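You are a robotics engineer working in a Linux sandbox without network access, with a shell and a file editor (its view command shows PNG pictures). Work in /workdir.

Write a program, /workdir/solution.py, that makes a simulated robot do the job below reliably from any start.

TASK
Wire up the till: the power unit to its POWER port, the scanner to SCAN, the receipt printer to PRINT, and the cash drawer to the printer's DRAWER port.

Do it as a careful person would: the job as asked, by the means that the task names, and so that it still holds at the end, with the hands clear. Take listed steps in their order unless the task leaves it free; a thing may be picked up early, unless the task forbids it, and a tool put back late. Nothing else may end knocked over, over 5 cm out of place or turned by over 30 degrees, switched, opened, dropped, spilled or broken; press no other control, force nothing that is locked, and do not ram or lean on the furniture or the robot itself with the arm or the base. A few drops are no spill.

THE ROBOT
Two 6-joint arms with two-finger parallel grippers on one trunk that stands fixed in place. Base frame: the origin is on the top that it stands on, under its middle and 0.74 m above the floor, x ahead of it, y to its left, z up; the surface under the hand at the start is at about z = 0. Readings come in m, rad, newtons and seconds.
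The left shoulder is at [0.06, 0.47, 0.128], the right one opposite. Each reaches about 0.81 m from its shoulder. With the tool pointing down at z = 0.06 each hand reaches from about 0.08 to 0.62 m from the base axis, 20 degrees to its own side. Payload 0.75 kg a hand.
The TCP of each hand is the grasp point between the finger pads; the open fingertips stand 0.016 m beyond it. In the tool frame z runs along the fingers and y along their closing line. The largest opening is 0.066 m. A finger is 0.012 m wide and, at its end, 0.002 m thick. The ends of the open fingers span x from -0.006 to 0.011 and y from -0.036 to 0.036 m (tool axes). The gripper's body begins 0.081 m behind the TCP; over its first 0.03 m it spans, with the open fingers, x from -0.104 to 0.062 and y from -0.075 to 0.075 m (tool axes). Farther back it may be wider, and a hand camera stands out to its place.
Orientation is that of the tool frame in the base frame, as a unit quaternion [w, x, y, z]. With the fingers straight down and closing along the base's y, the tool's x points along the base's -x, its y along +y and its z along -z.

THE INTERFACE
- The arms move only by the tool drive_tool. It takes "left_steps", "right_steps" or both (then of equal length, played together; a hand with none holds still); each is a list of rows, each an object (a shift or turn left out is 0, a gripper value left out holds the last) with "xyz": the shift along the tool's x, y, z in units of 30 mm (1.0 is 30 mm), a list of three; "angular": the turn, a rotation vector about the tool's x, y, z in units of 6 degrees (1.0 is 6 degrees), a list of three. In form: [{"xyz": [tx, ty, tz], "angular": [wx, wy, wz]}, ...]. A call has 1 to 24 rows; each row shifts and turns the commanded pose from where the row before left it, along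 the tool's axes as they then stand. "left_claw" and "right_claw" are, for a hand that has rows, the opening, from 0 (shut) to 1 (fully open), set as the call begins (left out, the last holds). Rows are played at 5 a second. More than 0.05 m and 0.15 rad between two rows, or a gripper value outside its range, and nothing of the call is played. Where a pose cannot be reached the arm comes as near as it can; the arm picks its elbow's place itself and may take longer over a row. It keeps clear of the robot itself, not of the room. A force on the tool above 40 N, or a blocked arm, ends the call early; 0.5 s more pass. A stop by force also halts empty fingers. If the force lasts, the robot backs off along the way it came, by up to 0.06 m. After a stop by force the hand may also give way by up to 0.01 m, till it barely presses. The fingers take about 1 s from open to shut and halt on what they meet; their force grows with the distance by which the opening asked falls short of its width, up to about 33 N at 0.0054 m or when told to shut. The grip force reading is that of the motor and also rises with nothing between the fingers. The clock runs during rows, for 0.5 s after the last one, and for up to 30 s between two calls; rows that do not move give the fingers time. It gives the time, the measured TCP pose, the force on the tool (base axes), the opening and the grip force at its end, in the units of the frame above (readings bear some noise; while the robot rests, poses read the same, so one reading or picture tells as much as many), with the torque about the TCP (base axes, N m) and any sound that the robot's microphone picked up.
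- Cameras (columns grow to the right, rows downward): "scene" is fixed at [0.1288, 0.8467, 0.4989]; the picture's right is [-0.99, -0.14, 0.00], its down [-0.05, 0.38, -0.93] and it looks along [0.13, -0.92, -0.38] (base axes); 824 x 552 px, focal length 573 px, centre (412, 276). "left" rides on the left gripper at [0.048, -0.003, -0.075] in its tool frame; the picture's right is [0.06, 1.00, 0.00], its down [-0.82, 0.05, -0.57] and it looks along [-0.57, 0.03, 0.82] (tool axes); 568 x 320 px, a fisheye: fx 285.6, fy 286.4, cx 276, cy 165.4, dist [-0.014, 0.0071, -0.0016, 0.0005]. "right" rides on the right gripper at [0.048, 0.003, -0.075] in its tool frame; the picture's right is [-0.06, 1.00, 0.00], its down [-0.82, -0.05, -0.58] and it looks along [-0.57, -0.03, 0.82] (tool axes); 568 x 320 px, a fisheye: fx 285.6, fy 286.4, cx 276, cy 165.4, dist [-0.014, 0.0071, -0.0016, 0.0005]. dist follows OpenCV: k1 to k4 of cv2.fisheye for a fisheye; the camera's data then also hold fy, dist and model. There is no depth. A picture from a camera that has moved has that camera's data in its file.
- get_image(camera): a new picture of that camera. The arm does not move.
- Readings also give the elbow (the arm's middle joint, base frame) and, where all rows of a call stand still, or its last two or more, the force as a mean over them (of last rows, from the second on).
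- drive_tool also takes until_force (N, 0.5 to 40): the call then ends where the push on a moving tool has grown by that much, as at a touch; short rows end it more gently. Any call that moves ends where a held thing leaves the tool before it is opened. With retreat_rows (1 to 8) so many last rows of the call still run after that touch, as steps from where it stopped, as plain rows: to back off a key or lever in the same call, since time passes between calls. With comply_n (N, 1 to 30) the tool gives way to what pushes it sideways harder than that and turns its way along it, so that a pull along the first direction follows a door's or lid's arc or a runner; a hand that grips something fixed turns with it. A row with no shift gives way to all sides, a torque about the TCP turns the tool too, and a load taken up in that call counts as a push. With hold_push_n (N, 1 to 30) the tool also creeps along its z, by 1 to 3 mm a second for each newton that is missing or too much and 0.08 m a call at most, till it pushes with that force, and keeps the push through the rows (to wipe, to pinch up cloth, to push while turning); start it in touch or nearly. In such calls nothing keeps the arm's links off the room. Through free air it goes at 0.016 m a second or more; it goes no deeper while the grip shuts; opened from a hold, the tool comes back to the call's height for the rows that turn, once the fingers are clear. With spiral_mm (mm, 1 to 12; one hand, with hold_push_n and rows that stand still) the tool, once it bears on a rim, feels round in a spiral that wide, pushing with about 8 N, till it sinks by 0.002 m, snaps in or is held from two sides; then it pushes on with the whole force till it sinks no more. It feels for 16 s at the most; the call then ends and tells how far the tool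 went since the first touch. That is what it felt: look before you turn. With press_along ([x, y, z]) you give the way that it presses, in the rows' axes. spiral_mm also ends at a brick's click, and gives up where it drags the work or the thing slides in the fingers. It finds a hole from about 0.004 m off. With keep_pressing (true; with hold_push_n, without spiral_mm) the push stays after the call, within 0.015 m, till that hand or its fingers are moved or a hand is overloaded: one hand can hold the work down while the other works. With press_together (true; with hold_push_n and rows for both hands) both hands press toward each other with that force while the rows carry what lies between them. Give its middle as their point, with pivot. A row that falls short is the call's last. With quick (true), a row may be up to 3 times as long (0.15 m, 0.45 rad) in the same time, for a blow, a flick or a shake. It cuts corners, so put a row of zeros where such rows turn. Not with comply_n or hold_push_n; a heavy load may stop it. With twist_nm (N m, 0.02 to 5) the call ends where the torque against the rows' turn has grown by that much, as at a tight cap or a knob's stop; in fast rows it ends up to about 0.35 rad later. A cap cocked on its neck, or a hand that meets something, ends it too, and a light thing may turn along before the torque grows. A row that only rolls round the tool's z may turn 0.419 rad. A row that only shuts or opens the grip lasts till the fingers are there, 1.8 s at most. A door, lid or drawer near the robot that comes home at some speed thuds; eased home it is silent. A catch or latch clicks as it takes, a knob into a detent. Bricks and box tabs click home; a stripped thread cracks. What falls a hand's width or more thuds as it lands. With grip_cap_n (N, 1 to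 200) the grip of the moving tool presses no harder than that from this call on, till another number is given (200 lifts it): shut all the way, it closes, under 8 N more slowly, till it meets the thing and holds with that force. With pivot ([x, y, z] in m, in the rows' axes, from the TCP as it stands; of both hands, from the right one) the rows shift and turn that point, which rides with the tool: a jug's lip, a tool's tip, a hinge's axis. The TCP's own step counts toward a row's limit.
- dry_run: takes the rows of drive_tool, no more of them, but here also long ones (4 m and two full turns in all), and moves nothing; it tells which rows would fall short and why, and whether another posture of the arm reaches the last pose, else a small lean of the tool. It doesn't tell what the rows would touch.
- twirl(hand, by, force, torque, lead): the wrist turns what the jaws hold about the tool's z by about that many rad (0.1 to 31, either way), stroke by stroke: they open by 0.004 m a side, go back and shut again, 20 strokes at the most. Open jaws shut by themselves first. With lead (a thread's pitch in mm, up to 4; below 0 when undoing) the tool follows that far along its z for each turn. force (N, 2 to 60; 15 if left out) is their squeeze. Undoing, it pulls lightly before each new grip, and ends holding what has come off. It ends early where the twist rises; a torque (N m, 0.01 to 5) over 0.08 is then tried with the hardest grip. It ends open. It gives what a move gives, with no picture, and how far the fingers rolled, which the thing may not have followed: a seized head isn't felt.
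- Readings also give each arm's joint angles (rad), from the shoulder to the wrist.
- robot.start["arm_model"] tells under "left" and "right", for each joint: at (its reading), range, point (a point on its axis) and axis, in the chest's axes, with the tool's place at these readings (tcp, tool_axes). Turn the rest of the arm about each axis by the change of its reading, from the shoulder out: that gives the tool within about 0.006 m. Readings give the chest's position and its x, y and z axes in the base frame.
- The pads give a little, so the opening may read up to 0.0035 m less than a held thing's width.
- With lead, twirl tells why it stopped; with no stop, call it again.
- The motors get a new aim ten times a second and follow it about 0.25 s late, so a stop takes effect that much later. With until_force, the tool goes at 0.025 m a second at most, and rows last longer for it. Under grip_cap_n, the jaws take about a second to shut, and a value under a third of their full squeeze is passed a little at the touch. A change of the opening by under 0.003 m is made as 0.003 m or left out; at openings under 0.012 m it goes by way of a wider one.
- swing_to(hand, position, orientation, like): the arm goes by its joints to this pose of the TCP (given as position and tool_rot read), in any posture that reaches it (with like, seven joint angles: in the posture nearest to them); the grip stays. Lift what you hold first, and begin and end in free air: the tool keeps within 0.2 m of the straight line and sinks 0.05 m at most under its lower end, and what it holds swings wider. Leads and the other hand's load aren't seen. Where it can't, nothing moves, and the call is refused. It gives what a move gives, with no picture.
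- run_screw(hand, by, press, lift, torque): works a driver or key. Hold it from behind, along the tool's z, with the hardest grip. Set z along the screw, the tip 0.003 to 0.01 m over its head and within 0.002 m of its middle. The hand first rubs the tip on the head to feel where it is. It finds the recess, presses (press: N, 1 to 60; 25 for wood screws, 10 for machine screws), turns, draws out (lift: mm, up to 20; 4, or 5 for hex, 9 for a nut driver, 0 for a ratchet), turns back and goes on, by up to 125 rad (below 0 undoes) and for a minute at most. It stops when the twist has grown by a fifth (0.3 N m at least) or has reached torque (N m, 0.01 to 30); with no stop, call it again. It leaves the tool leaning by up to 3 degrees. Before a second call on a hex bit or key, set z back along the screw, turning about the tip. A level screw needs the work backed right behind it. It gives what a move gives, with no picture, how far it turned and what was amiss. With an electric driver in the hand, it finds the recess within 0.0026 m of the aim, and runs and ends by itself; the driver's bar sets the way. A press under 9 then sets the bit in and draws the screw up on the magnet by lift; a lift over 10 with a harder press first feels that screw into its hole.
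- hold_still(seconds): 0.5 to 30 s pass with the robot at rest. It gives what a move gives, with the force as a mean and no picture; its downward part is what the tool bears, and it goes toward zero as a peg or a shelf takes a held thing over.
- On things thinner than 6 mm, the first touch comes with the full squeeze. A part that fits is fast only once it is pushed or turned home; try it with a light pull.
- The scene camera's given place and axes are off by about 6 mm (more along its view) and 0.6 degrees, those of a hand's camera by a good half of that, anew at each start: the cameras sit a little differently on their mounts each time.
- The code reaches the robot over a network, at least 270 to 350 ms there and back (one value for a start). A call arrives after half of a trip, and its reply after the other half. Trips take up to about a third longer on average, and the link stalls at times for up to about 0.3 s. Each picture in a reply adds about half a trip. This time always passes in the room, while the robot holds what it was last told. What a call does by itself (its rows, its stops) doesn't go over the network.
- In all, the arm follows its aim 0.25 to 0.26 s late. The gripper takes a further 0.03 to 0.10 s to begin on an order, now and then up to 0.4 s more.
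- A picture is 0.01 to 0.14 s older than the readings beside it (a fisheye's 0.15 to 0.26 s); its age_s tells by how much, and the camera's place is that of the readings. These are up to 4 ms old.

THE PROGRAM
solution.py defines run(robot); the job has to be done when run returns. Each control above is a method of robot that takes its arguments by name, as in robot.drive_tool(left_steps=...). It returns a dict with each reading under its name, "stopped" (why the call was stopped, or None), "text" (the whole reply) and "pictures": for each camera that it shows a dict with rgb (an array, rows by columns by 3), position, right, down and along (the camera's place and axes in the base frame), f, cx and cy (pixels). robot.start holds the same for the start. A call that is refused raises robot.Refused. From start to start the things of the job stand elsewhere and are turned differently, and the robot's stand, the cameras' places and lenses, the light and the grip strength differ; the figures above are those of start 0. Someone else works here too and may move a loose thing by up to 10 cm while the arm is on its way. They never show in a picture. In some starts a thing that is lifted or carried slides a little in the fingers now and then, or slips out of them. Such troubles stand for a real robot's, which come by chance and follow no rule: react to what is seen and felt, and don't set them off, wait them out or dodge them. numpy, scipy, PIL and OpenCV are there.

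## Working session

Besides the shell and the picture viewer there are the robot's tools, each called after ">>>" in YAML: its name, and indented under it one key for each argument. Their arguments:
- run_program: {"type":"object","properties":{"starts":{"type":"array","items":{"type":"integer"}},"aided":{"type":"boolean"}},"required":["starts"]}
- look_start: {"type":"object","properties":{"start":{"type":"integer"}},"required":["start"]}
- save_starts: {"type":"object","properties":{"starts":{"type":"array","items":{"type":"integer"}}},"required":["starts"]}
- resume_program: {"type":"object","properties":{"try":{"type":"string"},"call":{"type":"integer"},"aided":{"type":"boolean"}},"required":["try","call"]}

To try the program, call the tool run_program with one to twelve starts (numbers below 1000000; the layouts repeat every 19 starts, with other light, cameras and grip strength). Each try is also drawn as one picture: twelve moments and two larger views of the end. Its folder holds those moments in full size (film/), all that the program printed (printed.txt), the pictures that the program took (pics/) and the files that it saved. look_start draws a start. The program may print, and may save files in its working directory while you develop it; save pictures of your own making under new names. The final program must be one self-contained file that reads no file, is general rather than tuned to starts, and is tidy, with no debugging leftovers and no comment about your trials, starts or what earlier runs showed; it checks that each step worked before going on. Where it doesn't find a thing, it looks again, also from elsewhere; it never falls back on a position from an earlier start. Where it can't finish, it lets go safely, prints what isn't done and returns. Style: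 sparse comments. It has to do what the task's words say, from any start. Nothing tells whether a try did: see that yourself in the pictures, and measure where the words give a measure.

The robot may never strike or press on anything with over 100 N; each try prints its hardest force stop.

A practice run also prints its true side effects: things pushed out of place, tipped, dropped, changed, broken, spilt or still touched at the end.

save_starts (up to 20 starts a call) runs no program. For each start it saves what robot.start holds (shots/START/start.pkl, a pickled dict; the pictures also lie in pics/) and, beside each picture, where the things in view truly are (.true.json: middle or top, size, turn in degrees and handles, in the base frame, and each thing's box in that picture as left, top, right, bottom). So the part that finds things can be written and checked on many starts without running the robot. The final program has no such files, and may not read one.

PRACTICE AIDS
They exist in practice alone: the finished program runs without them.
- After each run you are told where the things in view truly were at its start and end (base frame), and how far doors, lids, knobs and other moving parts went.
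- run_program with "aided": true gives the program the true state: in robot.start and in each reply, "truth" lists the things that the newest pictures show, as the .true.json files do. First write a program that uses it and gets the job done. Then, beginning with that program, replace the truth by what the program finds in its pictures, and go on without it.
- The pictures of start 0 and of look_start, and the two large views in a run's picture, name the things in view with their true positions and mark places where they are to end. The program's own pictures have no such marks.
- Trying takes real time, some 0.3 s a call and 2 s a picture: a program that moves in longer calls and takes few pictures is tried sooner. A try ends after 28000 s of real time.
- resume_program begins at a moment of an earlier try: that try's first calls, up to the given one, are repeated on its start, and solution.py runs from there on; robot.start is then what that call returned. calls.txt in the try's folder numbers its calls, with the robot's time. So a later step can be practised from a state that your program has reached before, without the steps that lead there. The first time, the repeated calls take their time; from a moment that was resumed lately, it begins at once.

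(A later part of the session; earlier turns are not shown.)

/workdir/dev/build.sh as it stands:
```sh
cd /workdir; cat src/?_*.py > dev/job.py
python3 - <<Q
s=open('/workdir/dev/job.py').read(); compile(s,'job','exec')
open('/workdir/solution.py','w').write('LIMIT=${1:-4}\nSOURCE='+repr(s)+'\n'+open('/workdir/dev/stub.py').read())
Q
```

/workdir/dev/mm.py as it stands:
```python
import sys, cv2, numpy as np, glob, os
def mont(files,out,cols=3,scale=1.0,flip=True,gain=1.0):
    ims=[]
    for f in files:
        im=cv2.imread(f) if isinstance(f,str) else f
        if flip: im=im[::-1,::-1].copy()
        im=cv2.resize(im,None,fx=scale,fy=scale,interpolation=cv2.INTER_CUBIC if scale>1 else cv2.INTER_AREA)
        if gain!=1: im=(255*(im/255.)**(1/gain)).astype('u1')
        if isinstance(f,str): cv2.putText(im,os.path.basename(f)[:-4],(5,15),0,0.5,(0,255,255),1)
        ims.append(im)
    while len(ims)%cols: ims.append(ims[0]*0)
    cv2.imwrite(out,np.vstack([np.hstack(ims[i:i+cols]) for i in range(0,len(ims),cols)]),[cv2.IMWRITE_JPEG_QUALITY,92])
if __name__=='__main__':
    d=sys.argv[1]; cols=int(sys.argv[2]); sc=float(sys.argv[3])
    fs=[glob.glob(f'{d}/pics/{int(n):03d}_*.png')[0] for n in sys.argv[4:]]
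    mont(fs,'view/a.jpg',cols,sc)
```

>>> run_program:
  starts: [400,401,402,403,404,405,406,407,408,409,410,411]

```text
start 400: the program ran to its end; ended at 800 s after 442 calls; force stops 0; side effects: none; picture: runs/063_start400/film.png
truly, at the start (base frame, m): red lead middle [0.331, 0.063, 0.003]; red plug middle [0.344, 0.287, 0.008], turned -3.0 degrees; red plug middle [0.318, -0.161, 0.008], turned 177.0 degrees; yellow lead middle [0.322, -0.25, 0.003]; yellow plug middle [0.339, -0.025, 0.008], turned -4.0 degrees; yellow plug middle [0.304, -0.475, 0.008], turned 176.0 degrees; blue lead middle [0.202, 0.151, 0.003]; blue plug middle [0.259, 0.368, 0.008], turned -15.0 degrees; blue plug middle [0.145, -0.066, 0.008], turned 165.0 degrees; black lead middle [0.204, -0.109, 0.003]; black plug middle [0.171, 0.113, 0.008], turned 10.0 degrees; black plug middle [0.236, -0.331, 0.008], turned -172.0 degrees
truly, at the end (base frame, m): red lead middle [0.264, 0.259, 0.013]; red plug middle [0.367, 0.385, 0.032], turned -90.0 degrees; red plug middle [0.367, 0.145, 0.032], turned -90.0 degrees; yellow lead middle [0.251, -0.233, 0.013]; yellow plug middle [0.369, -0.168, 0.032], turned -90.0 degrees; yellow plug middle [0.369, -0.3, 0.032], turned -90.0 degrees; blue lead middle [0.269, 0.145, 0.019]; blue plug middle [0.367, 0.27, 0.032], turned -89.0 degrees; blue plug middle [0.367, 0.074, 0.032], turned -89.0 degrees; black lead middle [0.268, -0.088, 0.013]; black plug middle [0.367, 0.005, 0.032], turned -90.0 degrees; black plug middle [0.367, -0.103, 0.032], turned -89.0 degrees; front fence middle [0.338, 0.594, 0.029], turned 0.0 degrees; price ticket middle [0.263, 0.66, 0.03], turned -90.0 degrees; price ticket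 middle [0.213, 0.66, 0.03], turned -90.0 degrees; lane divider middle [0.368, 0.642, 0.038], turned -90.0 degrees
All four leads are plugged in.

start 401: the program ran to its end; ended at 651 s after 369 calls; force stops 0; side effects: none; picture: runs/063_start401/film.png
truly, at the start (base frame, m): red lead middle [0.335, 0.221, 0.003]; red plug middle [0.347, 0.445, 0.008], turned -3.0 degrees; red plug middle [0.324, -0.003, 0.008], turned 177.0 degrees; yellow lead middle [0.252, -0.061, 0.003]; yellow plug middle [0.276, 0.164, 0.008], turned -4.0 degrees; yellow plug middle [0.23, -0.286, 0.008], turned 174.0 degrees; blue lead middle [0.221, 0.104, 0.003]; blue plug middle [0.216, 0.328, 0.008], turned 2.0 degrees; blue plug middle [0.226, -0.12, 0.008], turned -180.0 degrees; black lead middle [0.3, -0.129, 0.004]; black plug middle [0.229, 0.081, 0.009], turned 30.0 degrees; black plug middle [0.34, -0.348, 0.008], turned -169.0 degrees
truly, at the end (base frame, m): red lead middle [0.267, 0.277, 0.013]; red plug middle [0.367, 0.385, 0.032], turned -91.0 degrees; red plug middle [0.367, 0.145, 0.032], turned -90.0 degrees; yellow lead middle [0.25, -0.237, 0.013]; yellow plug middle [0.369, -0.168, 0.032], turned -90.0 degrees; yellow plug middle [0.369, -0.3, 0.032], turned -90.0 degrees; blue lead middle [0.255, 0.169, 0.014]; blue plug middle [0.366, 0.27, 0.032], turned -89.0 degrees; blue plug middle [0.367, 0.075, 0.032], turned -90.0 degrees; black lead middle [0.251, -0.055, 0.014]; black plug middle [0.367, 0.005, 0.032], turned -89.0 degrees; black plug middle [0.367, -0.102, 0.032], turned -89.0 degrees; front fence middle [0.338, 0.594, 0.029], turned 0.0 degrees; price ticket middle [0.213, 0.66, 0.03], turned -90.0 degrees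; price ticket middle [0.263, 0.66, 0.03], turned -90.0 degrees; lane divider middle [0.368, 0.642, 0.038], turned -90.0 degrees
All four leads are plugged in.

start 402: the program ran to its end; ended at 8664 s after 4131 calls; force stops 1, the hardest at 42 N; side effects: none; picture: runs/063_start402/film.png
truly, at the start (base frame, m): red lead middle [0.236, 0.061, 0.003]; red plug middle [0.255, 0.284, 0.008], turned -5.0 degrees; red plug middle [0.216, -0.163, 0.008], turned 175.0 degrees; yellow lead middle [0.154, -0.087, 0.003]; yellow plug middle [0.163, 0.139, 0.008], turned -2.0 degrees; yellow plug middle [0.145, -0.312, 0.008], turned 178.0 degrees; blue lead middle [0.111, 0.109, 0.003]; blue plug middle [0.153, 0.329, 0.008], turned -12.0 degrees; blue plug middle [0.082, -0.112, 0.008], turned 174.0 degrees; black lead middle [0.043, -0.118, 0.003]; black plug middle [0.075, 0.104, 0.008], turned -8.0 degrees; black plug middle [0.012, -0.34, 0.008], turned 172.0 degrees
truly, at the end (base frame, m): red lead middle [0.164, 0.267, 0.014]; red plug middle [0.266, 0.385, 0.032], turned -90.0 degrees; red plug middle [0.267, 0.145, 0.032], turned -90.0 degrees; yellow lead middle [0.15, -0.232, 0.015]; yellow plug middle [0.269, -0.168, 0.033], turned -90.0 degrees; yellow plug middle [0.269, -0.3, 0.032], turned -89.0 degrees; blue lead middle [0.155, 0.171, 0.015]; blue plug middle [0.267, 0.27, 0.032], turned -90.0 degrees; blue plug middle [0.267, 0.075, 0.032], turned -90.0 degrees; black lead middle [0.087, -0.204, 0.008]; black plug middle [0.267, -0.102, 0.032], turned -90.0 degrees; black plug middle [-0.053, -0.371, 0.008], turned 152.0 degrees; front fence middle [0.238, 0.594, 0.029], turned 0.0 degrees; lane divider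 middle [0.268, 0.642, 0.038], turned -90.0 degrees; fittings block middle [0.238, 0.642, 0.01], turned -90.0 degrees; lane divider middle [0.268, 0.69, 0.038], turned -90.0 degrees
Setback: the plug cannot be put in the way it is held
Setback: the plug cannot be put in the way it is held
Setback: the fingers do not hold the plug alone and squarely
Setback: the plug is not where it was seen
Setback: no loose black plug was found
Setback: the plug is not where it was seen
Setback: no loose black plug was found
Setback: no loose black plug was found
Setback: the plug is not where it was seen
Setback: no loose black plug was found
Setback: the plug is not where it was seen
Setback: no loose black plug was found
Setback: no loose black plug was found
Setback: no loose black plug was found
Setback: the plug is not where it was seen
Setback: no loose black plug was found
Setback: the plug is not where it was seen
Setback: the plug is not where it was seen
Setback: no loose black plug was found
Setback: the plug is not where it was seen
Setback: the plug is not where it was seen
Setback: no loose black plug was found
Setback: no loose black plug was found
Setback: no loose black plug was found
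Setback: no loose black plug was found
Setback: no loose black plug was found
Setback: no loose black plug was found
Setback: no loose black plug was found
Setback: no loose black plug was found
Setback: no loose black plug was found
Setback: no loose black plug was found
Setback: no loose black plug was found
Setback: the plug is not where it was seen
Setback: no loose black plug was found
Setback: no loose black plug was found
Setback: the plug is not where it was seen
Setback: no loose black plug was found
Setback: no loose black plug was found
Setback: no loose black plug was found
Setback: no loose black plug was found
Setback: no loose black plug was found
Setback: no loose black plug was found
Setback: no loose black plug was found
Setback: no loose black plug was found
Setback: no loose black plug was found
Setback: no loose black plug was found
Setback: no loose black plug was found
Setback: no loose black plug was found
Setback: no loose black plug was found
Setback: no loose black plug was found
Setback: the plug is not where it was seen
Setback: no loose black plug was found
Setback: no loose black plug was found
Setback: no loose black plug was found
Setback: no loose black plug was found
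Setback: no loose black plug was found
Setback: stopped in row 3 (left hand): the force on the tool passed its limit at 42 N (the readings are from after the stop); the commanded pose is now the measured one
Not plugged in: SCANNER, PRINT

start 403: the program ran to its end; ended at 750 s after 408 calls; force stops 0; side effects: none; picture: runs/063_start403/film.png
truly, at the start (base frame, m): red lead middle [0.335, 0.177, 0.003]; red plug middle [0.334, 0.402, 0.008], turned 0.0 degrees; red plug middle [0.336, -0.047, 0.008], turned -180.0 degrees; yellow lead middle [0.258, -0.18, 0.003]; yellow plug middle [0.271, 0.045, 0.008], turned -3.0 degrees; yellow plug middle [0.246, -0.406, 0.008], turned 177.0 degrees; blue lead middle [0.305, -0.038, 0.003]; blue plug middle [0.272, 0.183, 0.008], turned 9.0 degrees; blue plug middle [0.339, -0.26, 0.008], turned -171.0 degrees; black lead middle [0.119, -0.025, 0.003]; black plug middle [0.161, 0.195, 0.008], turned -11.0 degrees; black plug middle [0.076, -0.245, 0.008], turned 169.0 degrees; front fence middle [0.338, 0.544, 0.029], turned 0.0 degrees; lane divider middle [0.368, 0.592, 0.038], turned -90.0 degrees; price ticket middle [0.263, 0.61, 0.03], turned -90.0 degrees; lane divider middle [0.368, 0.64, 0.038], turned -90.0 degrees
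truly, at the end (base frame, m): red lead middle [0.265, 0.216, 0.014]; red plug middle [0.367, 0.335, 0.032], turned -90.0 degrees; red plug middle [0.367, 0.095, 0.032], turned -90.0 degrees; yellow lead middle [0.25, -0.292, 0.015]; yellow plug middle [0.368, -0.218, 0.032], turned -91.0 degrees; yellow plug middle [0.369, -0.35, 0.032], turned -90.0 degrees; blue lead middle [0.255, 0.121, 0.015]; blue plug middle [0.367, 0.22, 0.032], turned -90.0 degrees; blue plug middle [0.367, 0.025, 0.033], turned -91.0 degrees; black lead middle [0.251, -0.104, 0.015]; black plug middle [0.367, -0.046, 0.032], turned -88.0 degrees; black plug middle [0.367, -0.152, 0.032], turned -90.0 degrees; front fence middle [0.338, 0.544, 0.029], turned 0.0 degrees; lane divider middle [0.368, 0.592, 0.038], turned -90.0 degrees; fittings block middle [0.338, 0.592, 0.01], turned -90.0 degrees; display leaflet middle [0.612, 0.6, 0.133], turned -90.0 degrees
Setback: the fingers did not get down
All four leads are plugged in.

start 404: the program ran to its end; ended at 613 s after 356 calls; force stops 0; side effects: none; picture: runs/063_start404/film.png
truly, at the start (base frame, m): red lead middle [0.3, 0.099, 0.003]; red plug middle [0.276, 0.322, 0.008], turned 6.0 degrees; red plug middle [0.324, -0.124, 0.008], turned -174.0 degrees; yellow lead middle [0.178, -0.158, 0.004]; yellow plug middle [0.128, 0.062, 0.008], turned 9.0 degrees; yellow plug middle [0.237, -0.376, 0.008], turned -166.0 degrees; blue lead middle [0.228, 0.016, 0.003]; blue plug middle [0.248, 0.239, 0.008], turned -5.0 degrees; blue plug middle [0.21, -0.207, 0.008], turned 175.0 degrees; black lead middle [0.18, -0.043, 0.003]; black plug middle [0.191, 0.178, 0.008], turned 2.0 degrees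; black plug middle [0.169, -0.261, 0.008], turned -168.0 degrees
truly, at the end (base frame, m): red lead middle [0.263, 0.262, 0.015]; red plug middle [0.367, 0.385, 0.032], turned -90.0 degrees; red plug middle [0.367, 0.145, 0.032], turned -90.0 degrees; yellow lead middle [0.251, -0.233, 0.015]; yellow plug middle [0.368, -0.168, 0.033], turned -91.0 degrees; yellow plug middle [0.369, -0.3, 0.032], turned -90.0 degrees; blue lead middle [0.255, 0.168, 0.014]; blue plug middle [0.367, 0.27, 0.032], turned -90.0 degrees; blue plug middle [0.367, 0.075, 0.032], turned -90.0 degrees; black lead middle [0.265, -0.086, 0.016]; black plug middle [0.367, 0.005, 0.032], turned -90.0 degrees; black plug middle [0.367, -0.103, 0.032], turned -89.0 degrees; front fence middle [0.338, 0.594, 0.029], turned 0.0 degrees; lane divider middle [0.368, 0.642, 0.038], turned -90.0 degrees; fittings block middle [0.338, 0.642, 0.01], turned -90.0 degrees
All four leads are plugged in.

start 405: the program ran to its end; ended at 806 s after 459 calls; force stops 0; side effects: none; picture: runs/063_start405/film.png
truly, at the start (base frame, m): red lead middle [0.275, 0.183, 0.003]; red plug middle [0.217, 0.399, 0.008], turned 15.0 degrees; red plug middle [0.332, -0.034, 0.008], turned -165.0 degrees; yellow lead middle [0.227, -0.199, 0.003]; yellow plug middle [0.249, 0.026, 0.008], turned -6.0 degrees; yellow plug middle [0.203, -0.423, 0.008], turned 174.0 degrees; blue lead middle [0.229, 0.01, 0.003]; blue plug middle [0.254, 0.233, 0.008], turned -5.0 degrees; blue plug middle [0.19, -0.21, 0.008], turned 165.0 degrees; black lead middle [0.128, -0.009, 0.003]; black plug middle [0.147, 0.214, 0.008], turned -5.0 degrees; black plug middle [0.109, -0.232, 0.008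], turned 175.0 degrees
truly, at the end (base frame, m): red lead middle [0.262, 0.261, 0.015]; red plug middle [0.366, 0.385, 0.032], turned -90.0 degrees; red plug middle [0.367, 0.145, 0.032], turned -90.0 degrees; yellow lead middle [0.251, -0.244, 0.016]; yellow plug middle [0.369, -0.168, 0.032], turned -90.0 degrees; yellow plug middle [0.368, -0.3, 0.032], turned -89.0 degrees; blue lead middle [0.255, 0.17, 0.014]; blue plug middle [0.367, 0.27, 0.032], turned -89.0 degrees; blue plug middle [0.367, 0.075, 0.032], turned -90.0 degrees; black lead middle [0.251, -0.052, 0.015]; black plug middle [0.367, 0.005, 0.032], turned -90.0 degrees; black plug middle [0.367, -0.102, 0.032], turned -89.0 degrees
Setback: the fingers do not hold the plug alone and squarely
All four leads are plugged in.

start 406: the program ran to its end; ended at 733 s after 402 calls; force stops 0; side effects: none; picture: runs/063_start406/film.png
truly, at the start (base frame, m): red lead middle [0.302, 0.125, 0.003]; red plug middle [0.305, 0.349, 0.008], turned -1.0 degrees; red plug middle [0.308, -0.098, 0.008], turned -174.0 degrees; yellow lead middle [0.294, -0.231, 0.003]; yellow plug middle [0.273, -0.006, 0.008], turned 3.0 degrees; yellow plug middle [0.316, -0.456, 0.008], turned -175.0 degrees; blue lead middle [0.245, 0.057, 0.003]; blue plug middle [0.245, 0.28, 0.008], turned 0.0 degrees; blue plug middle [0.246, -0.168, 0.008], turned -180.0 degrees; black lead middle [0.196, -0.119, 0.003]; black plug middle [0.19, 0.105, 0.008], turned 2.0 degrees; black plug middle [0.202, -0.343, 0.008], turned -178.0 degrees
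truly, at the end (base frame, m): red lead middle [0.263, 0.261, 0.014]; red plug middle [0.367, 0.385, 0.032], turned -90.0 degrees; red plug middle [0.367, 0.145, 0.032], turned -90.0 degrees; yellow lead middle [0.251, -0.244, 0.015]; yellow plug middle [0.369, -0.168, 0.031], turned -90.0 degrees; yellow plug middle [0.369, -0.3, 0.032], turned -90.0 degrees; blue lead middle [0.255, 0.17, 0.015]; blue plug middle [0.366, 0.27, 0.032], turned -89.0 degrees; blue plug middle [0.367, 0.075, 0.032], turned -90.0 degrees; black lead middle [0.251, -0.051, 0.014]; black plug middle [0.367, 0.006, 0.032], turned -91.0 degrees; black plug middle [0.367, -0.102, 0.032], turned -90.0 degrees; front fence middle [0.338, 0.594, 0.029], turned 0.0 degrees; fittings block middle [0.338, 0.642, 0.01], turned -90.0 degrees
All four leads are plugged in.

start 407: the program ran to its end; ended at 655 s after 373 calls; force stops 0; side effects: none; picture: runs/063_start407/film.png
truly, at the start (base frame, m): red lead middle [0.33, 0.148, 0.003]; red plug middle [0.311, 0.371, 0.008], turned 5.0 degrees; red plug middle [0.349, -0.076, 0.008], turned -175.0 degrees; yellow lead middle [0.287, -0.169, 0.003]; yellow plug middle [0.28, 0.057, 0.008], turned 2.0 degrees; yellow plug middle [0.294, -0.395, 0.008], turned -178.0 degrees; blue lead middle [0.25, 0.024, 0.003]; blue plug middle [0.203, 0.243, 0.008], turned 12.0 degrees; blue plug middle [0.297, -0.195, 0.008], turned -168.0 degrees; black lead middle [0.185, -0.11, 0.003]; black plug middle [0.179, 0.114, 0.008], turned 2.0 degrees; black plug middle [0.191, -0.334, 0.008], turned -178.0 degrees
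truly, at the end (base frame, m): red lead middle [0.263, 0.261, 0.013]; red plug middle [0.367, 0.385, 0.032], turned -90.0 degrees; red plug middle [0.367, 0.145, 0.031], turned -90.0 degrees; yellow lead middle [0.251, -0.244, 0.014]; yellow plug middle [0.369, -0.168, 0.031], turned -90.0 degrees; yellow plug middle [0.369, -0.3, 0.032], turned -89.0 degrees; blue lead middle [0.255, 0.168, 0.015]; blue plug middle [0.367, 0.27, 0.032], turned -90.0 degrees; blue plug middle [0.367, 0.075, 0.032], turned -90.0 degrees; black lead middle [0.252, -0.066, 0.015]; black plug middle [0.367, 0.005, 0.032], turned -90.0 degrees; black plug middle [0.367, -0.102, 0.032], turned -90.0 degrees; front fence middle [0.338, 0.594, 0.029], turned 0.0 degrees; price ticket middle [0.213, 0.66, 0.03], turned -90.0 degrees; price ticket middle [0.263, 0.66, 0.03], turned -90.0 degrees; lane divider middle [0.368, 0.642, 0.038], turned -90.0 degrees
All four leads are plugged in.

start 408: the program ran to its end; ended at 901 s after 536 calls; force stops 0; side effects: none; picture: runs/063_start408/film.png
truly, at the start (base frame, m): red lead middle [0.244, 0.197, 0.003]; red plug middle [0.206, 0.418, 0.008], turned 10.0 degrees; red plug middle [0.282, -0.024, 0.008], turned -170.0 degrees; yellow lead middle [0.235, -0.209, 0.003]; yellow plug middle [0.187, 0.011, 0.008], turned 18.0 degrees; yellow plug middle [0.258, -0.434, 0.008], turned -178.0 degrees; blue lead middle [0.242, 0.012, 0.003]; blue plug middle [0.218, 0.235, 0.008], turned 5.0 degrees; blue plug middle [0.267, -0.211, 0.008], turned -173.0 degrees; black lead middle [0.241, -0.117, 0.003]; black plug middle [0.21, 0.105, 0.008], turned 8.0 degrees; black plug middle [0.273, -0.338, 0.008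], turned -170.0 degrees
truly, at the end (base frame, m): red lead middle [0.214, 0.256, 0.014]; red plug middle [0.317, 0.385, 0.032], turned -90.0 degrees; red plug middle [0.317, 0.145, 0.032], turned -90.0 degrees; yellow lead middle [0.201, -0.243, 0.015]; yellow plug middle [0.319, -0.168, 0.032], turned -90.0 degrees; yellow plug middle [0.319, -0.3, 0.032], turned -90.0 degrees; blue lead middle [0.21, 0.155, 0.015]; blue plug middle [0.317, 0.27, 0.032], turned -90.0 degrees; blue plug middle [0.317, 0.075, 0.032], turned -89.0 degrees; black lead middle [0.202, -0.057, 0.013]; black plug middle [0.317, 0.005, 0.032], turned -90.0 degrees; black plug middle [0.317, -0.102, 0.032], turned -89.0 degrees; display leaflet middle [0.562, 0.65, 0.133], turned -90.0 degrees
Setback: the fingers do not hold the plug alone and squarely
Setback: the fingers do not hold the plug alone and squarely
All four leads are plugged in.

start 409: the program ran to its end; ended at 676 s after 371 calls; force stops 0; side effects: none; picture: runs/063_start409/film.png
truly, at the start (base frame, m): red lead middle [0.323, 0.064, 0.003]; red plug middle [0.306, 0.288, 0.008], turned 4.0 degrees; red plug middle [0.34, -0.16, 0.008], turned -176.0 degrees; yellow lead middle [0.267, -0.075, 0.003]; yellow plug middle [0.289, 0.15, 0.008], turned -5.0 degrees; yellow plug middle [0.246, -0.3, 0.008], turned 175.0 degrees; blue lead middle [0.191, 0.011, 0.003]; blue plug middle [0.147, 0.23, 0.008], turned 11.0 degrees; blue plug middle [0.236, -0.209, 0.008], turned -169.0 degrees; black lead middle [0.109, -0.02, 0.003]; black plug middle [0.05, 0.196, 0.008], turned 15.0 degrees; black plug middle [0.168, -0.236, 0.008], turned -165.0 degrees
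truly, at the end (base frame, m): red lead middle [0.263, 0.26, 0.015]; red plug middle [0.367, 0.385, 0.032], turned -90.0 degrees; red plug middle [0.367, 0.145, 0.032], turned -90.0 degrees; yellow lead middle [0.251, -0.243, 0.014]; yellow plug middle [0.369, -0.168, 0.032], turned -90.0 degrees; yellow plug middle [0.369, -0.3, 0.032], turned -90.0 degrees; blue lead middle [0.255, 0.171, 0.016]; blue plug middle [0.367, 0.27, 0.032], turned -90.0 degrees; blue plug middle [0.367, 0.075, 0.033], turned -90.0 degrees; black lead middle [0.251, -0.053, 0.016]; black plug middle [0.366, 0.005, 0.033], turned -90.0 degrees; black plug middle [0.367, -0.102, 0.032], turned -89.0 degrees
All four leads are plugged in.

start 410: the program ran to its end; ended at 1059 s after 639 calls; force stops 1, the hardest at 44 N; side effects: none; picture: runs/063_start410/film.png
truly, at the start (base frame, m): red lead middle [0.33, 0.162, 0.003]; red plug middle [0.341, 0.386, 0.008], turned -3.0 degrees; red plug middle [0.32, -0.062, 0.008], turned 177.0 degrees; yellow lead middle [0.284, -0.113, 0.003]; yellow plug middle [0.288, 0.109, 0.008], turned 7.0 degrees; yellow plug middle [0.289, -0.333, 0.008], turned -166.0 degrees; blue lead middle [0.224, 0.098, 0.003]; blue plug middle [0.288, 0.312, 0.008], turned -16.0 degrees; blue plug middle [0.161, -0.117, 0.008], turned 163.0 degrees; black lead middle [0.271, 0.01, 0.005]; black plug middle [0.216, 0.227, 0.008], turned 20.0 degrees; black plug middle [0.302, -0.212, 0.008], turned -177.0 degrees
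truly, at the end (base frame, m): red lead middle [0.263, 0.26, 0.014]; red plug middle [0.367, 0.385, 0.032], turned -90.0 degrees; red plug middle [0.367, 0.145, 0.032], turned -90.0 degrees; yellow lead middle [0.252, -0.23, 0.014]; yellow plug middle [0.369, -0.168, 0.033], turned -90.0 degrees; yellow plug middle [0.369, -0.3, 0.032], turned -90.0 degrees; blue lead middle [0.258, 0.156, 0.015]; blue plug middle [0.367, 0.27, 0.032], turned -89.0 degrees; blue plug middle [0.367, 0.075, 0.032], turned -89.0 degrees; black lead middle [0.263, -0.085, 0.016]; black plug middle [0.366, 0.005, 0.032], turned -89.0 degrees; black plug middle [0.367, -0.102, 0.032], turned -89.0 degrees
Setback: the fingers do not hold the plug alone and squarely
Setback: stopped in row 1 (left hand): the force on the tool passed its limit at 44 N (the readings are from after the stop); the commanded pose is now the measured one
Setback: the fingers did not get down
All four leads are plugged in.

start 411: the program ran to its end; ended at 804 s after 457 calls; force stops 0; side effects: none; picture: runs/063_start411/film.png
truly, at the start (base frame, m): red lead middle [0.339, 0.041, 0.003]; red plug middle [0.323, 0.265, 0.008], turned 4.0 degrees; red plug middle [0.354, -0.183, 0.008], turned -178.0 degrees; yellow lead middle [0.336, -0.217, 0.003]; yellow plug middle [0.327, 0.009, 0.008], turned 0.0 degrees; yellow plug middle [0.352, -0.443, 0.008], turned -177.0 degrees; blue lead middle [0.238, 0.119, 0.003]; blue plug middle [0.249, 0.343, 0.008], turned -3.0 degrees; blue plug middle [0.229, -0.105, 0.008], turned 177.0 degrees; black lead middle [0.172, -0.076, 0.003]; black plug middle [0.164, 0.148, 0.008], turned 2.0 degrees; black plug middle [0.179, -0.3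, 0.008], turned -178.0 degrees
truly, at the end (base frame, m): red lead middle [0.263, 0.258, 0.014]; red plug middle [0.367, 0.385, 0.032], turned -90.0 degrees; red plug middle [0.367, 0.145, 0.032], turned -90.0 degrees; yellow lead middle [0.251, -0.242, 0.015]; yellow plug middle [0.369, -0.168, 0.032], turned -90.0 degrees; yellow plug middle [0.369, -0.3, 0.032], turned -90.0 degrees; blue lead middle [0.254, 0.171, 0.016]; blue plug middle [0.367, 0.27, 0.032], turned -89.0 degrees; blue plug middle [0.366, 0.076, 0.033], turned -91.0 degrees; black lead middle [0.251, -0.055, 0.016]; black plug middle [0.367, 0.005, 0.032], turned -89.0 degrees; black plug middle [0.367, -0.102, 0.032], turned -89.0 degrees
Setback: the fingers do not hold the plug alone and squarely
All four leads are plugged in.
```

```bash
cd /workdir; cp solution.py dev/final_v4.py; ls runs/063_start402 | head; ls runs/063_start402/pics | wc -l; sed -n 1,5p runs/063_start402/calls.txt | cut -c1-300; cat dev/fv.py; cat dev/xb.sh; cat dev/x7.py
```

```text
calls.txt
film
film.png
pics
printed.txt
solution.py
2520
1 2.7 s drive_tool
2 8.5 s drive_tool
3 9.6 s drive_tool
4 11.2 s drive_tool
5 11.5 s get_image
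"""fv.py cols scale run from to [step]: pictures of a run of the final build"""
import sys,glob,cv2,os,re; sys.path.insert(0,'/workdir/dev')
from mm import mont
r=sys.argv[3].replace('.','_start'); fs=sorted(glob.glob(f'/workdir/runs/{r}/pics/*.png'),key=lambda f:int(os.path.basename(f).split('_')[0]))
num=lambda f:int(os.path.basename(f).split('_')[0])
if ',' in sys.argv[4]: sel=[f for f in fs if num(f) in map(int,sys.argv[4].strip(',').split(','))]
else: sel=[f for f in fs if int(sys.argv[4])<=num(f)<=int(sys.argv[5])][::int(sys.argv[6]) if len(sys.argv)>6 else 1]
ims=[]
for f in sel:
    im=cv2.imread(f)[::-1,::-1].copy(); im=(255*(im/255)**.75).astype('u1'); cv2.putText(im,os.path.basename(f)[:-4],(5,24),0,.9,(0,255,255),2); ims.append(im)
mont(ims,'/workdir/view/a.jpg',int(sys.argv[1]),float(sys.argv[2]),flip=False); print(len(ims))
# xb.sh KEY "seated dict" experiment-file [limit]
cd /workdir; sh dev/build.sh ${4:-8}; (echo "KEY='$1'; SEATED=$2"; cat dev/$3 dev/stubx.py) >> solution.py
def experiment(job,G):
    for lead in G['LEADS'][2:]: job.connect(*lead)
    job.check_all()
    for a in job.arms: job.park(a)
    print(job.home)
```

View /workdir/runs/063_start402/film.png

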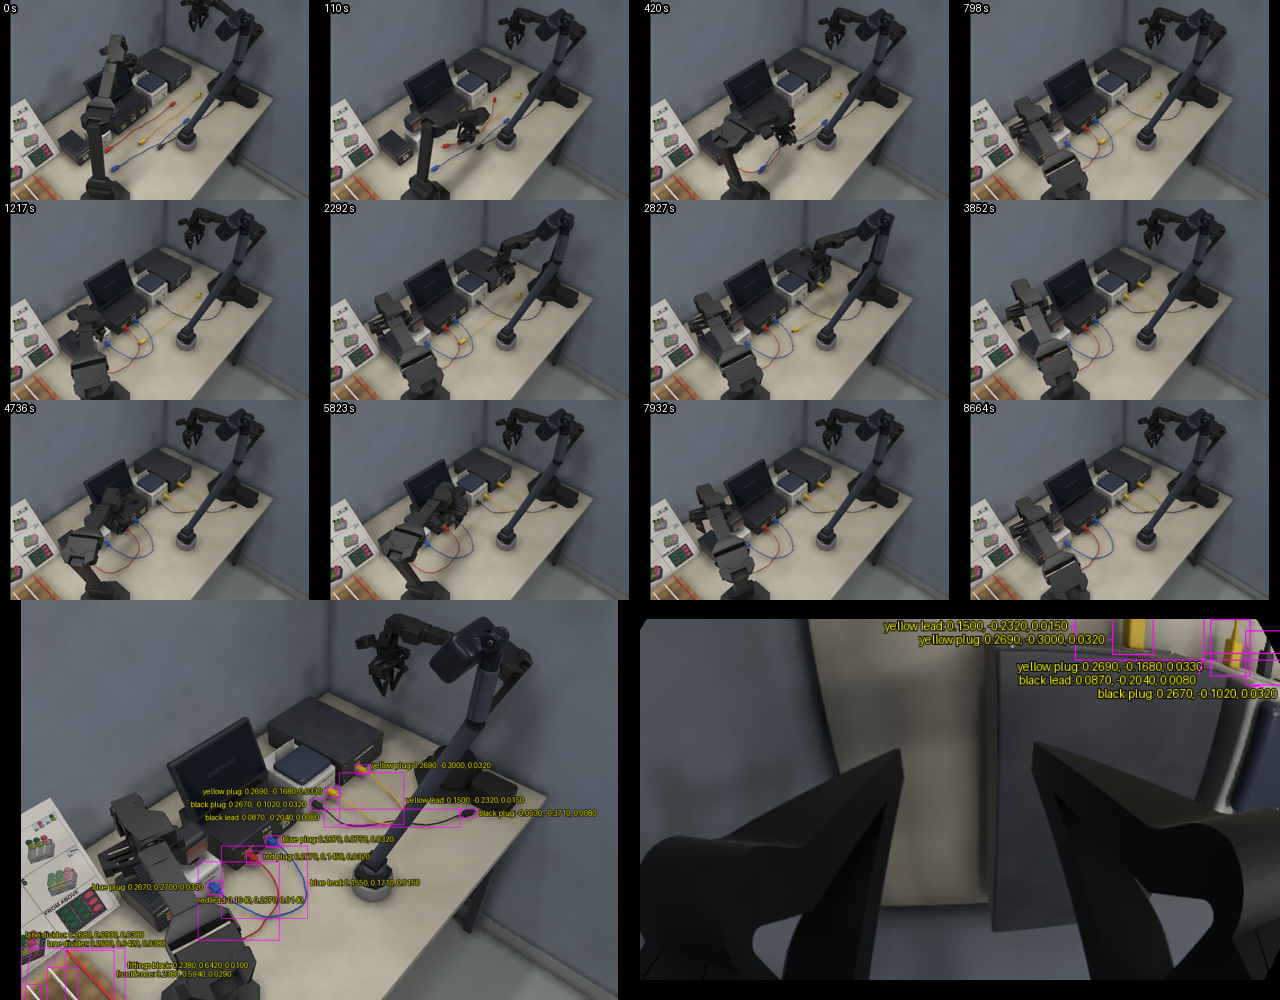

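```bash
cd /workdir; awk '$2>380 && $2<900 && /get_image/{printf "%s:%s ", $1,$2}' runs/063_start402/calls.txt; echo; ls runs/063_start402/pics | sort -n | sed -n 1,12p; ls runs/063_start402/film; cat dev/stubx.py
```

```text
237:380.4 242:389.3 244:392.4 246:396.9 249:400.4 268:432.5 270:435.3 272:440.0 275:442.9 280:448.8 286:457.5 291:467.5 293:470.1 295:472.5 306:490.3 308:493.5 310:495.9 312:500.8 314:503.7 322:510.3 328:518.8 334:530.4 336:533.0 338:535.4 352:560.6 356:571.5 358:574.0 360:577.4 363:585.1 366:594.0 369:603.5 372:615.2 376:627.3 379:639.0 386:654.2 389:658.2 396:665.3 402:674.1 408:684.7 410:687.1 412:689.4 423:708.0 427:718.3 429:720.9 432:730.3 435:737.9 437:740.8 440:750.6 443:762.2 449:776.0 453:781.8 456:784.6 460:791.7 465:802.5 467:805.2 470:815.0 473:822.4 475:825.7 478:835.7 481:847.5 487:863.6 490:875.2 493:883.2 495:887.8 497:890.5 
000_left.json
000_left.png
000_right.json
000_right.png
000_scene.json
000_scene.png
006_right.json
006_right.png
009_right.json
009_right.png
011_right.json
011_right.png
00_0s.png
01_110s.png
02_420s.png
03_798s.png
04_1217s.png
05_2292s.png
06_2827s.png
07_3852s.png
08_4736s.png
09_5823s.png
10_7932s.png
11_8664s.png
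# experiment variant for runs without a log
def run(robot):
    global R
    import pickle,os
    from scipy.spatial.transform import Rotation
    R=Log(robot); N[0]=0; G=_G
    start=dict(R.hold_still(seconds=0.5))
    start['pictures']={n:R.get_image(camera=n)['pictures'][n] for n in ('left','right')}
    class S: pass
    s=S(); s.start=start; job=G['Job'](s); job.robot=R
    for a in job.arms:
        M=G['shift'](z=0.01)@a.forward(a.q)
        rep=R.swing_to(hand=a.name,position=list(M[:3,3]),orientation=list(np.roll(Rotation.from_matrix(M[:3,:3]).as_quat(),1)),like=list(start[a.name+'_joint angles']))
        a.aim=a.inverse(M); a.read(rep)
    job.seated.update(SEATED)
    cache=f'/workdir/dev/cal_{KEY}.pkl'
    try:
        if os.path.exists(cache):
            job.row,d=pickle.load(open(cache,'rb'))
            for a in job.arms: a.errors,a.eye,job.whites[a]=d[a.name]
        else:
            for a in (job.right,job.left): job.calibrate(a)
            pickle.dump((job.row,{a.name:(a.errors,a.eye,job.whites[a]) for a in job.arms}),open(cache,'wb'))
        note('calib',job.row[:3,3]*1000)
        experiment(job,G)
    except Abort: print('aborted')
    finally: R.save(); open('notes.txt','w').write('\n'.join(R.notes)+'\n')
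```

```bash
cd /workdir; cat src/c_plug.py
```

```text
# ---------------------------------------------------------------- plugs
# Plug frame: origin in the middle of the body, x towards the tip, z up.
BODY, ROUNDING = np.array([0.030, 0.017, 0.015]), 0.003
TIP = {'red': 0.010, 'blue': 0.010, 'black': 0.010, 'yellow': 0.014}
LYING, CABLE = BODY[2] / 2, 0.002
HULL = np.array([np.array(corner) * (BODY / 2 - ROUNDING + ROUNDING * (rot(2, a) @ rot(1, -b))[:, 0])
                 for corner in itertools.product((1, -1), repeat=3)
                 for a, b in itertools.product(np.linspace(0, np.pi / 2, 5), repeat=2)])
BOX = HULL[::6]
STEM = BOX * (0.6, 0.3, 0.33) - (0.022, 0, 0)
NOSE = BOX * (0.4, 0.85, 0.5) + (0.02, 0, 0)
SLIDES = [frame(rot(1, pitch), (x / 1000, 0, z / 1000))
          for x, z in ((0, 0), (5, 0), (-5, 0), (0, 3), (0, 6), (0, -3)) for pitch in (0, 0.25, -0.25)]


def likeness(rgb, colour):
    """From 0 to 1, in a picture balanced so that the counter is grey at 170."""
    r, g, b = np.moveaxis(rgb + 4.0, -1, 0)
    total = r + g + b
    if colour == 'red':
        return np.clip(((r - np.maximum(g, b)) / total - 0.05) / 0.13, 0, 1)
    if colour == 'yellow':
        return np.clip(((np.minimum(r, g) - b) / total - 0.06) / 0.11, 0, 1)
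    if colour == 'blue':
        return np.clip(np.minimum(((b - r) / total - 0.09) / 0.13, (b - r - 10) / 16), 0, 1)
    return np.clip(np.log(480 / total) / 1.5, 0, 1) * np.clip(2.5 - np.ptp(rgb, axis=-1) / (total / 3 + 30) / 0.2, 0, 1)


def silhouette(pic, M, *solids):
    """The pixels that convex solids cover, given in the frame M."""
    mask = np.zeros(pic['gray'].shape, 'u1')
    for points in solids:
        X = apply(inv(pic['camera']) @ M, points)
        if X[:, 2].min() > 0.02:
            cv2.fillConvexPoly(mask, cv2.convexHull(project(pic, X).round().astype('i4')), 1)
    return mask


def lead_cover(pic, colour):
    """How far each pixel shows a lead of this colour; shadows and tints do not count."""
    return np.clip((likeness(pic['balanced'], colour).astype('f4') - 0.55) / 0.2, 0, 1)


def other_leads(pic, colour, but=None):
    return np.max([lead_cover(pic, c) for c in TIP if c not in (colour, but)], 0)


def unhidden(pic, colour):
    """The picture with what other coloured leads hide marked as unseen."""
    hidden = cv2.dilate((other_leads(pic, colour, 'black') > 0.3).astype('u1'), np.ones((3, 3), 'u1'))
    return dict(pic, free=pic['free'] & 1 - hidden, in_view=pic['free'])


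def finger_outline(side, gap):
    """Corners of a finger as the hand's camera sees it, in tool axes."""
    corners = np.array([(-22.4, 5.3, -45), (-0.6, -0.7, 15), (9.5, -0.6, 15), (20.9, 25.3, -42)]) / 1000
    return (corners + [0, gap / 2, 0]) * [1, side, 1]


def finger_mask(pic, camera_in_tool, gap):
    v, u = np.indices(pic['gray'].shape)
    mask = (np.hypot(u - pic['cx'], v - pic['cy']) > 1.07 * pic['f']).astype('u1')
    for side in (1, -1):
        root = np.array([(0.0183, gap / 2 + 0.0194, -0.029), (0.027, gap / 2 + 0.032, -0.045),
                         (0.03, 0.1, -0.06), (-0.04, 0.1, -0.1)])
        corners = np.vstack([finger_outline(side, gap)[:3], root * [1, side, 1]])
        border = np.vstack([np.linspace(a, b, 12) for a, b in zip(corners, np.roll(corners, -1, 0))])
        cv2.fillPoly(mask, [project(pic, apply(inv(camera_in_tool), border)).round().astype('i4')], 1)
    return cv2.dilate(mask, np.ones((5, 5), 'u1'))


def with_normals(pic, M, points, tangents):
    uv = project(pic, apply(M, points))
    t = project(pic, apply(M, points + 0.05 * tangents)) - uv
    return uv, t[:, ::-1] * [1, -1] / (norm(t, axis=1, keepdims=True) + 1e-12)


def plug_outline(pic, M, hull=HULL, step=0.0012):
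    """Points on the silhouette of a plug at M in the camera's frame, their pixels and outward normals."""
    distance = norm(M[:3, 3])
    view = M[:3, 3] / distance
    across = np.cross([0, 1, 0], view)
    X = apply(M, hull)
    flat = X @ np.c_[across, np.cross(view, across)] / norm(across) / (X @ view)[:, None] * distance
    ring = cv2.convexHull(flat.astype('f4'), returnPoints=False)[:, 0]
    ring = np.r_[ring, ring[0]]
    length = np.r_[0, np.cumsum(norm(np.diff(flat[ring], axis=0), axis=1))]
    before, points, after = (np.stack([np.interp((np.arange(0, length[-1], step) + d) % length[-1], length, v)
                                       for v in hull[ring].T], -1) for d in (-step / 3, 0, step / 3))
    uv, normals = with_normals(pic, M, points, after - before)
    normals *= np.sign(((uv - uv.mean(0)) * normals).sum(1))[:, None]
    stem = project(pic, apply(M, np.outer(np.linspace(-0.014, -0.045, 14), [1, 0, 0])))
    keep = norm(uv[:, None] - stem, axis=-1).min(1) > 0.0048 * pic['f'] / distance
    keep &= (sample(pic['free'], uv[None], cv2.INTER_NEAREST)[0] > 0)
    return points[keep], uv[keep], normals[keep]


def find_edges(image, uv, normals, reach, colour):
    """Where the colour ends along each normal, and how surely."""
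    t = np.arange(-reach - 3, reach + 3.01, 0.5)
    along = normals[:, ::-1] * [-1, 1]
    profile = sum(sample(image, (uv + k * along)[:, None] + t[:, None] * normals[:, None]) for k in (-1, 0, 1)) / 3
    like = likeness(profile, colour)
    score = (norm(profile[:, 8:-4] - profile[:, 4:-8], axis=-1) * like[:, 2:-10]
             * np.clip(like[:, 2:-10] - like[:, 10:-2], 0, 1) * np.exp(-0.5 * (t[6:-6] / (reach + 1)) ** 2))
    i, k = np.arange(len(uv)), score.argmax(1)
    window = profile[i[:, None], k[:, None] + np.arange(2, 11)]
    step = window[:, 0] - window[:, -1]
    contrast = norm(step, axis=1)
    inside = np.clip(np.einsum('nkc,nc->nk', window - window[:, -1:], step) / (contrast[:, None] ** 2 + 1e-6), 0, 1)
    edges = uv + (t[k + 2] + 0.5 * (inside.sum(1) - 0.5))[:, None] * normals
    return edges, (score[i, k] > 5) * np.clip(contrast / 50, 0, 1)


def fit_outline(pic, guess, sigma, outline, colour, reaches):
    """Moves a thing (pose in the camera's frame) onto its edges: (pose, length of the outline that fits, share)."""
    prior, v = np.array(sigma, float) ** -2, np.zeros(6)
    for reach in reaches:
        points, uv, normals = outline(pic, guess @ from_vector(v))
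        if len(points) < 8:
            return guess, 0, 0.0
        edges, sure = find_edges(pic['balanced'], uv, normals, reach, colour)

        def misses(v):
            return ((project(pic, apply(guess @ from_vector(v), points)) - edges) * normals).sum(1)

        for _ in range(3):
            r, J = jacobian(misses, v)
            w = sure / (1 + (r / (0.3 * reach)) ** 2) ** 2 / (0.4 * reach) ** 2
            v = v - np.linalg.solve(J.T * w @ J + np.diag(prior), J.T * w @ r + prior * v)
    good = (abs(misses(v)) < 1) & (sure > 0.2)
    return guess @ from_vector(v), int(good.sum()), good.mean()


def judge_held(pic, M, colour):
    """How many points of a held plug's outline the picture bears out, and how many it contradicts."""
    points, uv, normals = plug_outline(pic, M)
    if len(points) < 8:
        return 0, 0
    (near, sure), (far, seen) = (find_edges(pic['balanced'], uv, normals, reach, colour) for reach in (2, 9))
    good = (abs(((near - uv) * normals).sum(1)) < 1) & (sure > 0.2)
    # The front edge can merge with the hole or a dark housing behind it.
    merged = np.where(seen > 0.2, (((far - uv) * normals).sum(1) > 0) & (points[:, 0] > 0), colour == 'black')
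    return int(good.sum()), int(np.sum(~good & ~merged))


def fit_held(pic, colour, guess):
    """A plug in the fingers that may have slid from `guess` (camera frame): its pose and how well that fits."""
    M = fit_outline(pic, guess, (0.001, 0.001, 0.001, 0.01, 0.02, 0.004), plug_outline, colour, (6, 4, 2, 2))[0]
    good, bad = judge_held(pic, M, colour)
    fits = [(good - bad + 3, M, good - bad)]
    for slide in SLIDES if bad > 3 or good < 28 else ():
        sigma = (0.003, 0.001, 0.002, 0.03, 0.08, 0.01)
        M = fit_outline(pic, guess @ slide, sigma, plug_outline, colour, (10, 6, 3, 2, 2))[0]
        support, slid = np.subtract(*judge_held(pic, M, colour)), to_vector(inv(guess) @ M)
        fits.append((support - 1000 * norm(slid[:3]) - 20 * abs(slid[4]), M, support))
    return max(fits, key=lambda fit: fit[0])[1:]


def fit_plugged(pic, colour, seat):
    """The pose of a plug that is home at `seat` (camera frame) or hangs part way out; None if there is none."""
    mouth = shift(BODY[0] / 2 + 0.004)
    straight = [shift(-out) for out in (0, 0.004, 0.008)]
    askew = [shift(-out) @ mouth @ frame(rot(2, yaw) @ rot(1, droop)) @ inv(mouth)
             for out, yaw, droop in itertools.product((0.005, 0.009), (0, 0.15, -0.15), (0, -0.2))]
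    for starts, sigma, least in ((straight, (0.003, 0.001, 0.0005, 0.01, 0.03, 0.03), 0.45),
                                 (askew, (0.003, 0.002, 0.001, 0.05, 0.08, 0.08), 0.55)):
        fits = [fit_outline(pic, seat @ start, sigma, plug_outline, colour, (6, 4, 3, 2)) for start in starts]
        M, _, share = max(fits, key=lambda fit: fit[1])
        note('home', starts is askew, to_vector(inv(seat) @ M) * 1000, share)
        if share > least:
            return M
    return None


def from_above(pic, xs, ys, z):
    """Pixels of a level grid, and which of them the camera sees well."""
    X, Y = np.meshgrid(xs, ys, indexing='ij')
    points = np.stack([X, Y, np.full_like(X, z)], -1)
    uv = project(pic, apply(inv(pic['camera']), points))
    distance = norm(points - pic['camera'][:3, 3], axis=-1)
    return uv, (sample(pic['free'], uv, cv2.INTER_NEAREST) > 0) & (distance < min(0.5, 2.6 * pic['camera'][2, 3]))


def stem_contrast(pic, like, M):
    """How clearly the strain relief stands out behind a plug at M; None if it is hidden."""
    X = inv(pic['camera']) @ M
    axis = apply(X, np.outer(np.linspace(-0.020, -0.040, 15), [1, 0, 0]))
    across = np.cross(X[:3, 0], X[:3, 3])
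    uv = project(pic, axis + np.array([0, -0.0058, 0.0058])[:, None, None] * across / norm(across))
    free, in_view = (sample(pic[mask], uv, cv2.INTER_NEAREST) for mask in ('free', 'in_view'))
    seen = np.flatnonzero(free[0] & in_view.all(0))[:8]
    middle, left, right = sample(like, uv)[:, seen]
    return np.mean(middle - 0.7 * np.minimum(left, right) - 0.3 * np.maximum(left, right)) if len(seen) > 2 else None


def best_cover(pic, like, place):
    """The lying plug near `place` whose body and strain relief cover the colour best: (overlap, pose)."""
    to_camera = inv(pic['camera'])
    centre = apply(to_camera, place)
    pixel = norm(centre) / pic['f']
    half, play = int(0.036 / pixel), int(0.008 / pixel)
    corner = project(pic, centre).round() - half
    grid = corner - play + np.stack(np.meshgrid(*[np.arange(2 * (half + play) + 1)] * 2), -1)
    free = sample(pic['free'], grid, cv2.INTER_NEAREST).astype('f4')
    seen = sample(like, grid, cv2.INTER_NEAREST) * free

    def filled(part):
        total, area = (cv2.matchTemplate(image, part.astype('f4'), cv2.TM_CCORR) for image in (seen, free))
        return total / (area + 0.1 * part.sum() + 1)

    tries = []
    for angle in np.radians(np.arange(0, 360, 10)):
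        M = frame(rot(2, angle), place)
        body, stem, tip = parts = np.zeros((3, 2 * half + 1, 2 * half + 1), 'u1')
        for part, points in zip(parts, (BOX, STEM, NOSE)):
            uv = project(pic, apply(to_camera @ M, points)) - corner
            cv2.fillConvexPoly(part, cv2.convexHull((16 * uv).astype('i4')), 1, 8, 4)
        wide = int(0.004 / pixel) * 2 + 1
        rim = cv2.dilate(body, np.ones((wide, wide), 'u1')) > (body | stem | tip)
        score = filled(body) + 0.4 * filled(stem > body) - filled(rim)
        r, c = np.unravel_index(score.argmax(), score.shape)
        tries.append((score[r, c], M, (c - play, r - play)))
    overlap, M, offset = max(tries, key=lambda t: t[0])
    rates = jacobian(lambda v: project(pic, apply(to_camera, place + np.r_[v, 0])), np.zeros(2))[1]
    return overlap, shift(*np.linalg.solve(rates, offset)) @ M


def fit_lying(pic, colour, guess):
    """A plug that lies flat, on its side or askew near `guess`: its pose, and how much of its outline fits."""
    level, fits = rot(2, np.radians(heading(guess))), []
    starts = [(frame(level, (*guess[:2, 3], BODY[2 - on_side] / 2)), on_side, (0.03, 0.05)) for on_side in (0, 1)]
    starts += [(frame(level @ rot(0, roll), (*guess[:2, 3], LYING + 0.003)), 0, (0.2, 0.15)) for roll in (0.3, -0.3)]
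    for start, on_side, tumble in starts + [(guess, 0, (0.1, 0.1))] * int(guess[2, 2] < 0.98):
        outline = functools.partial(plug_outline, hull=HULL[:, (0, 1 + on_side, 2 - on_side)])
        sigma = (0.004, 0.004, 0.002, *tumble, 0.2)
        M, count, share = fit_outline(pic, inv(pic['camera']) @ start, sigma, outline, colour, (5, 3, 2, 2))
        fits.append((pic['camera'] @ M, share * min(1, count / 35) - 0.15 * bool(fits)))
        if fits[0][1] > 0.85:
            break
    return max(fits, key=lambda fit: fit[1])


def blobs(pic, like, colour, front):
    """Places before the devices where a colour covers about as much as a plug does."""
    xs, ys = np.arange(0.045, front, 0.0015), np.arange(-0.62, 0.62, 0.0015)
    uv, seen = from_above(pic, xs, ys, LYING)
    crossed = cv2.dilate((sample(other_leads(pic, colour), uv) > 0.3).astype('u1'), np.ones((3, 3), 'u1'))
    for level in (0.75, 0.6, 0.42) if colour == 'black' else (0.5,):
        area = ((sample(like, uv) > level) & seen).astype('u1')
        area |= crossed & cv2.morphologyEx(area, cv2.MORPH_CLOSE, np.ones((7, 7), 'u1'), borderValue=0)
        depth = 0.0015 * cv2.distanceTransform(area, cv2.DIST_L2, 5)
        count, labels, stats, middles = cv2.connectedComponentsWithStats((depth > 0.0058).astype('u1'))
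        for k in range(1, count):
            if stats[k, 2:4].max() < 35 and depth[labels == k].max() < 0.018:
                yield np.array([xs[0] + 0.0015 * middles[k, 1], ys[0] + 0.0015 * middles[k, 0], LYING])


def find_plugs(pic, colour, front, expected=None):
    """The plugs of a colour that lie in view before the devices; an expected one may be less distinct."""
    like = likeness(pic['balanced'], colour).astype('f4')
    places = [(place, 0.58) for place in blobs(pic, like, colour, front)]
    if expected is not None:
        places.append((np.r_[expected[:2, 3], LYING], 0.4))
    pic, plugs = unhidden(pic, colour), []
    for place, least in places:
        if any(norm(M[:3, 3] - place) < 0.014 for M in plugs):
            continue
        overlap, guess = best_cover(pic, like, place)
        if overlap < 0.35:
            continue
        guesses = [guess, expected] if expected is not None and norm(expected[:3, 3] - place) < 0.014 else [guess]
        M = max((fit_lying(pic, colour, G) for G in guesses), key=lambda fit: fit[1])[0]
        M = max(M, M @ frame(rot(2, np.pi)), key=lambda P: stem_contrast(pic, like, P) or 0.2)
        M, share = fit_lying(pic, colour, M)
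        known = expected is not None and norm((M - expected)[:2, 3]) < 0.012 and M[:3, 0] @ expected[:3, 0] > 0.9
        distinct = (share > least and (stem_contrast(pic, like, M) or 0) > 0.28) or (known and share > 0.6)
        if distinct and all(norm((P - M)[:3, 3]) > 0.014 for P in plugs):
            plugs.append(M)
    return plugs
```

```bash
cd /workdir/dev; python3 fv.py 5 0.55 063.402 330 500 2
```

```text
20
```

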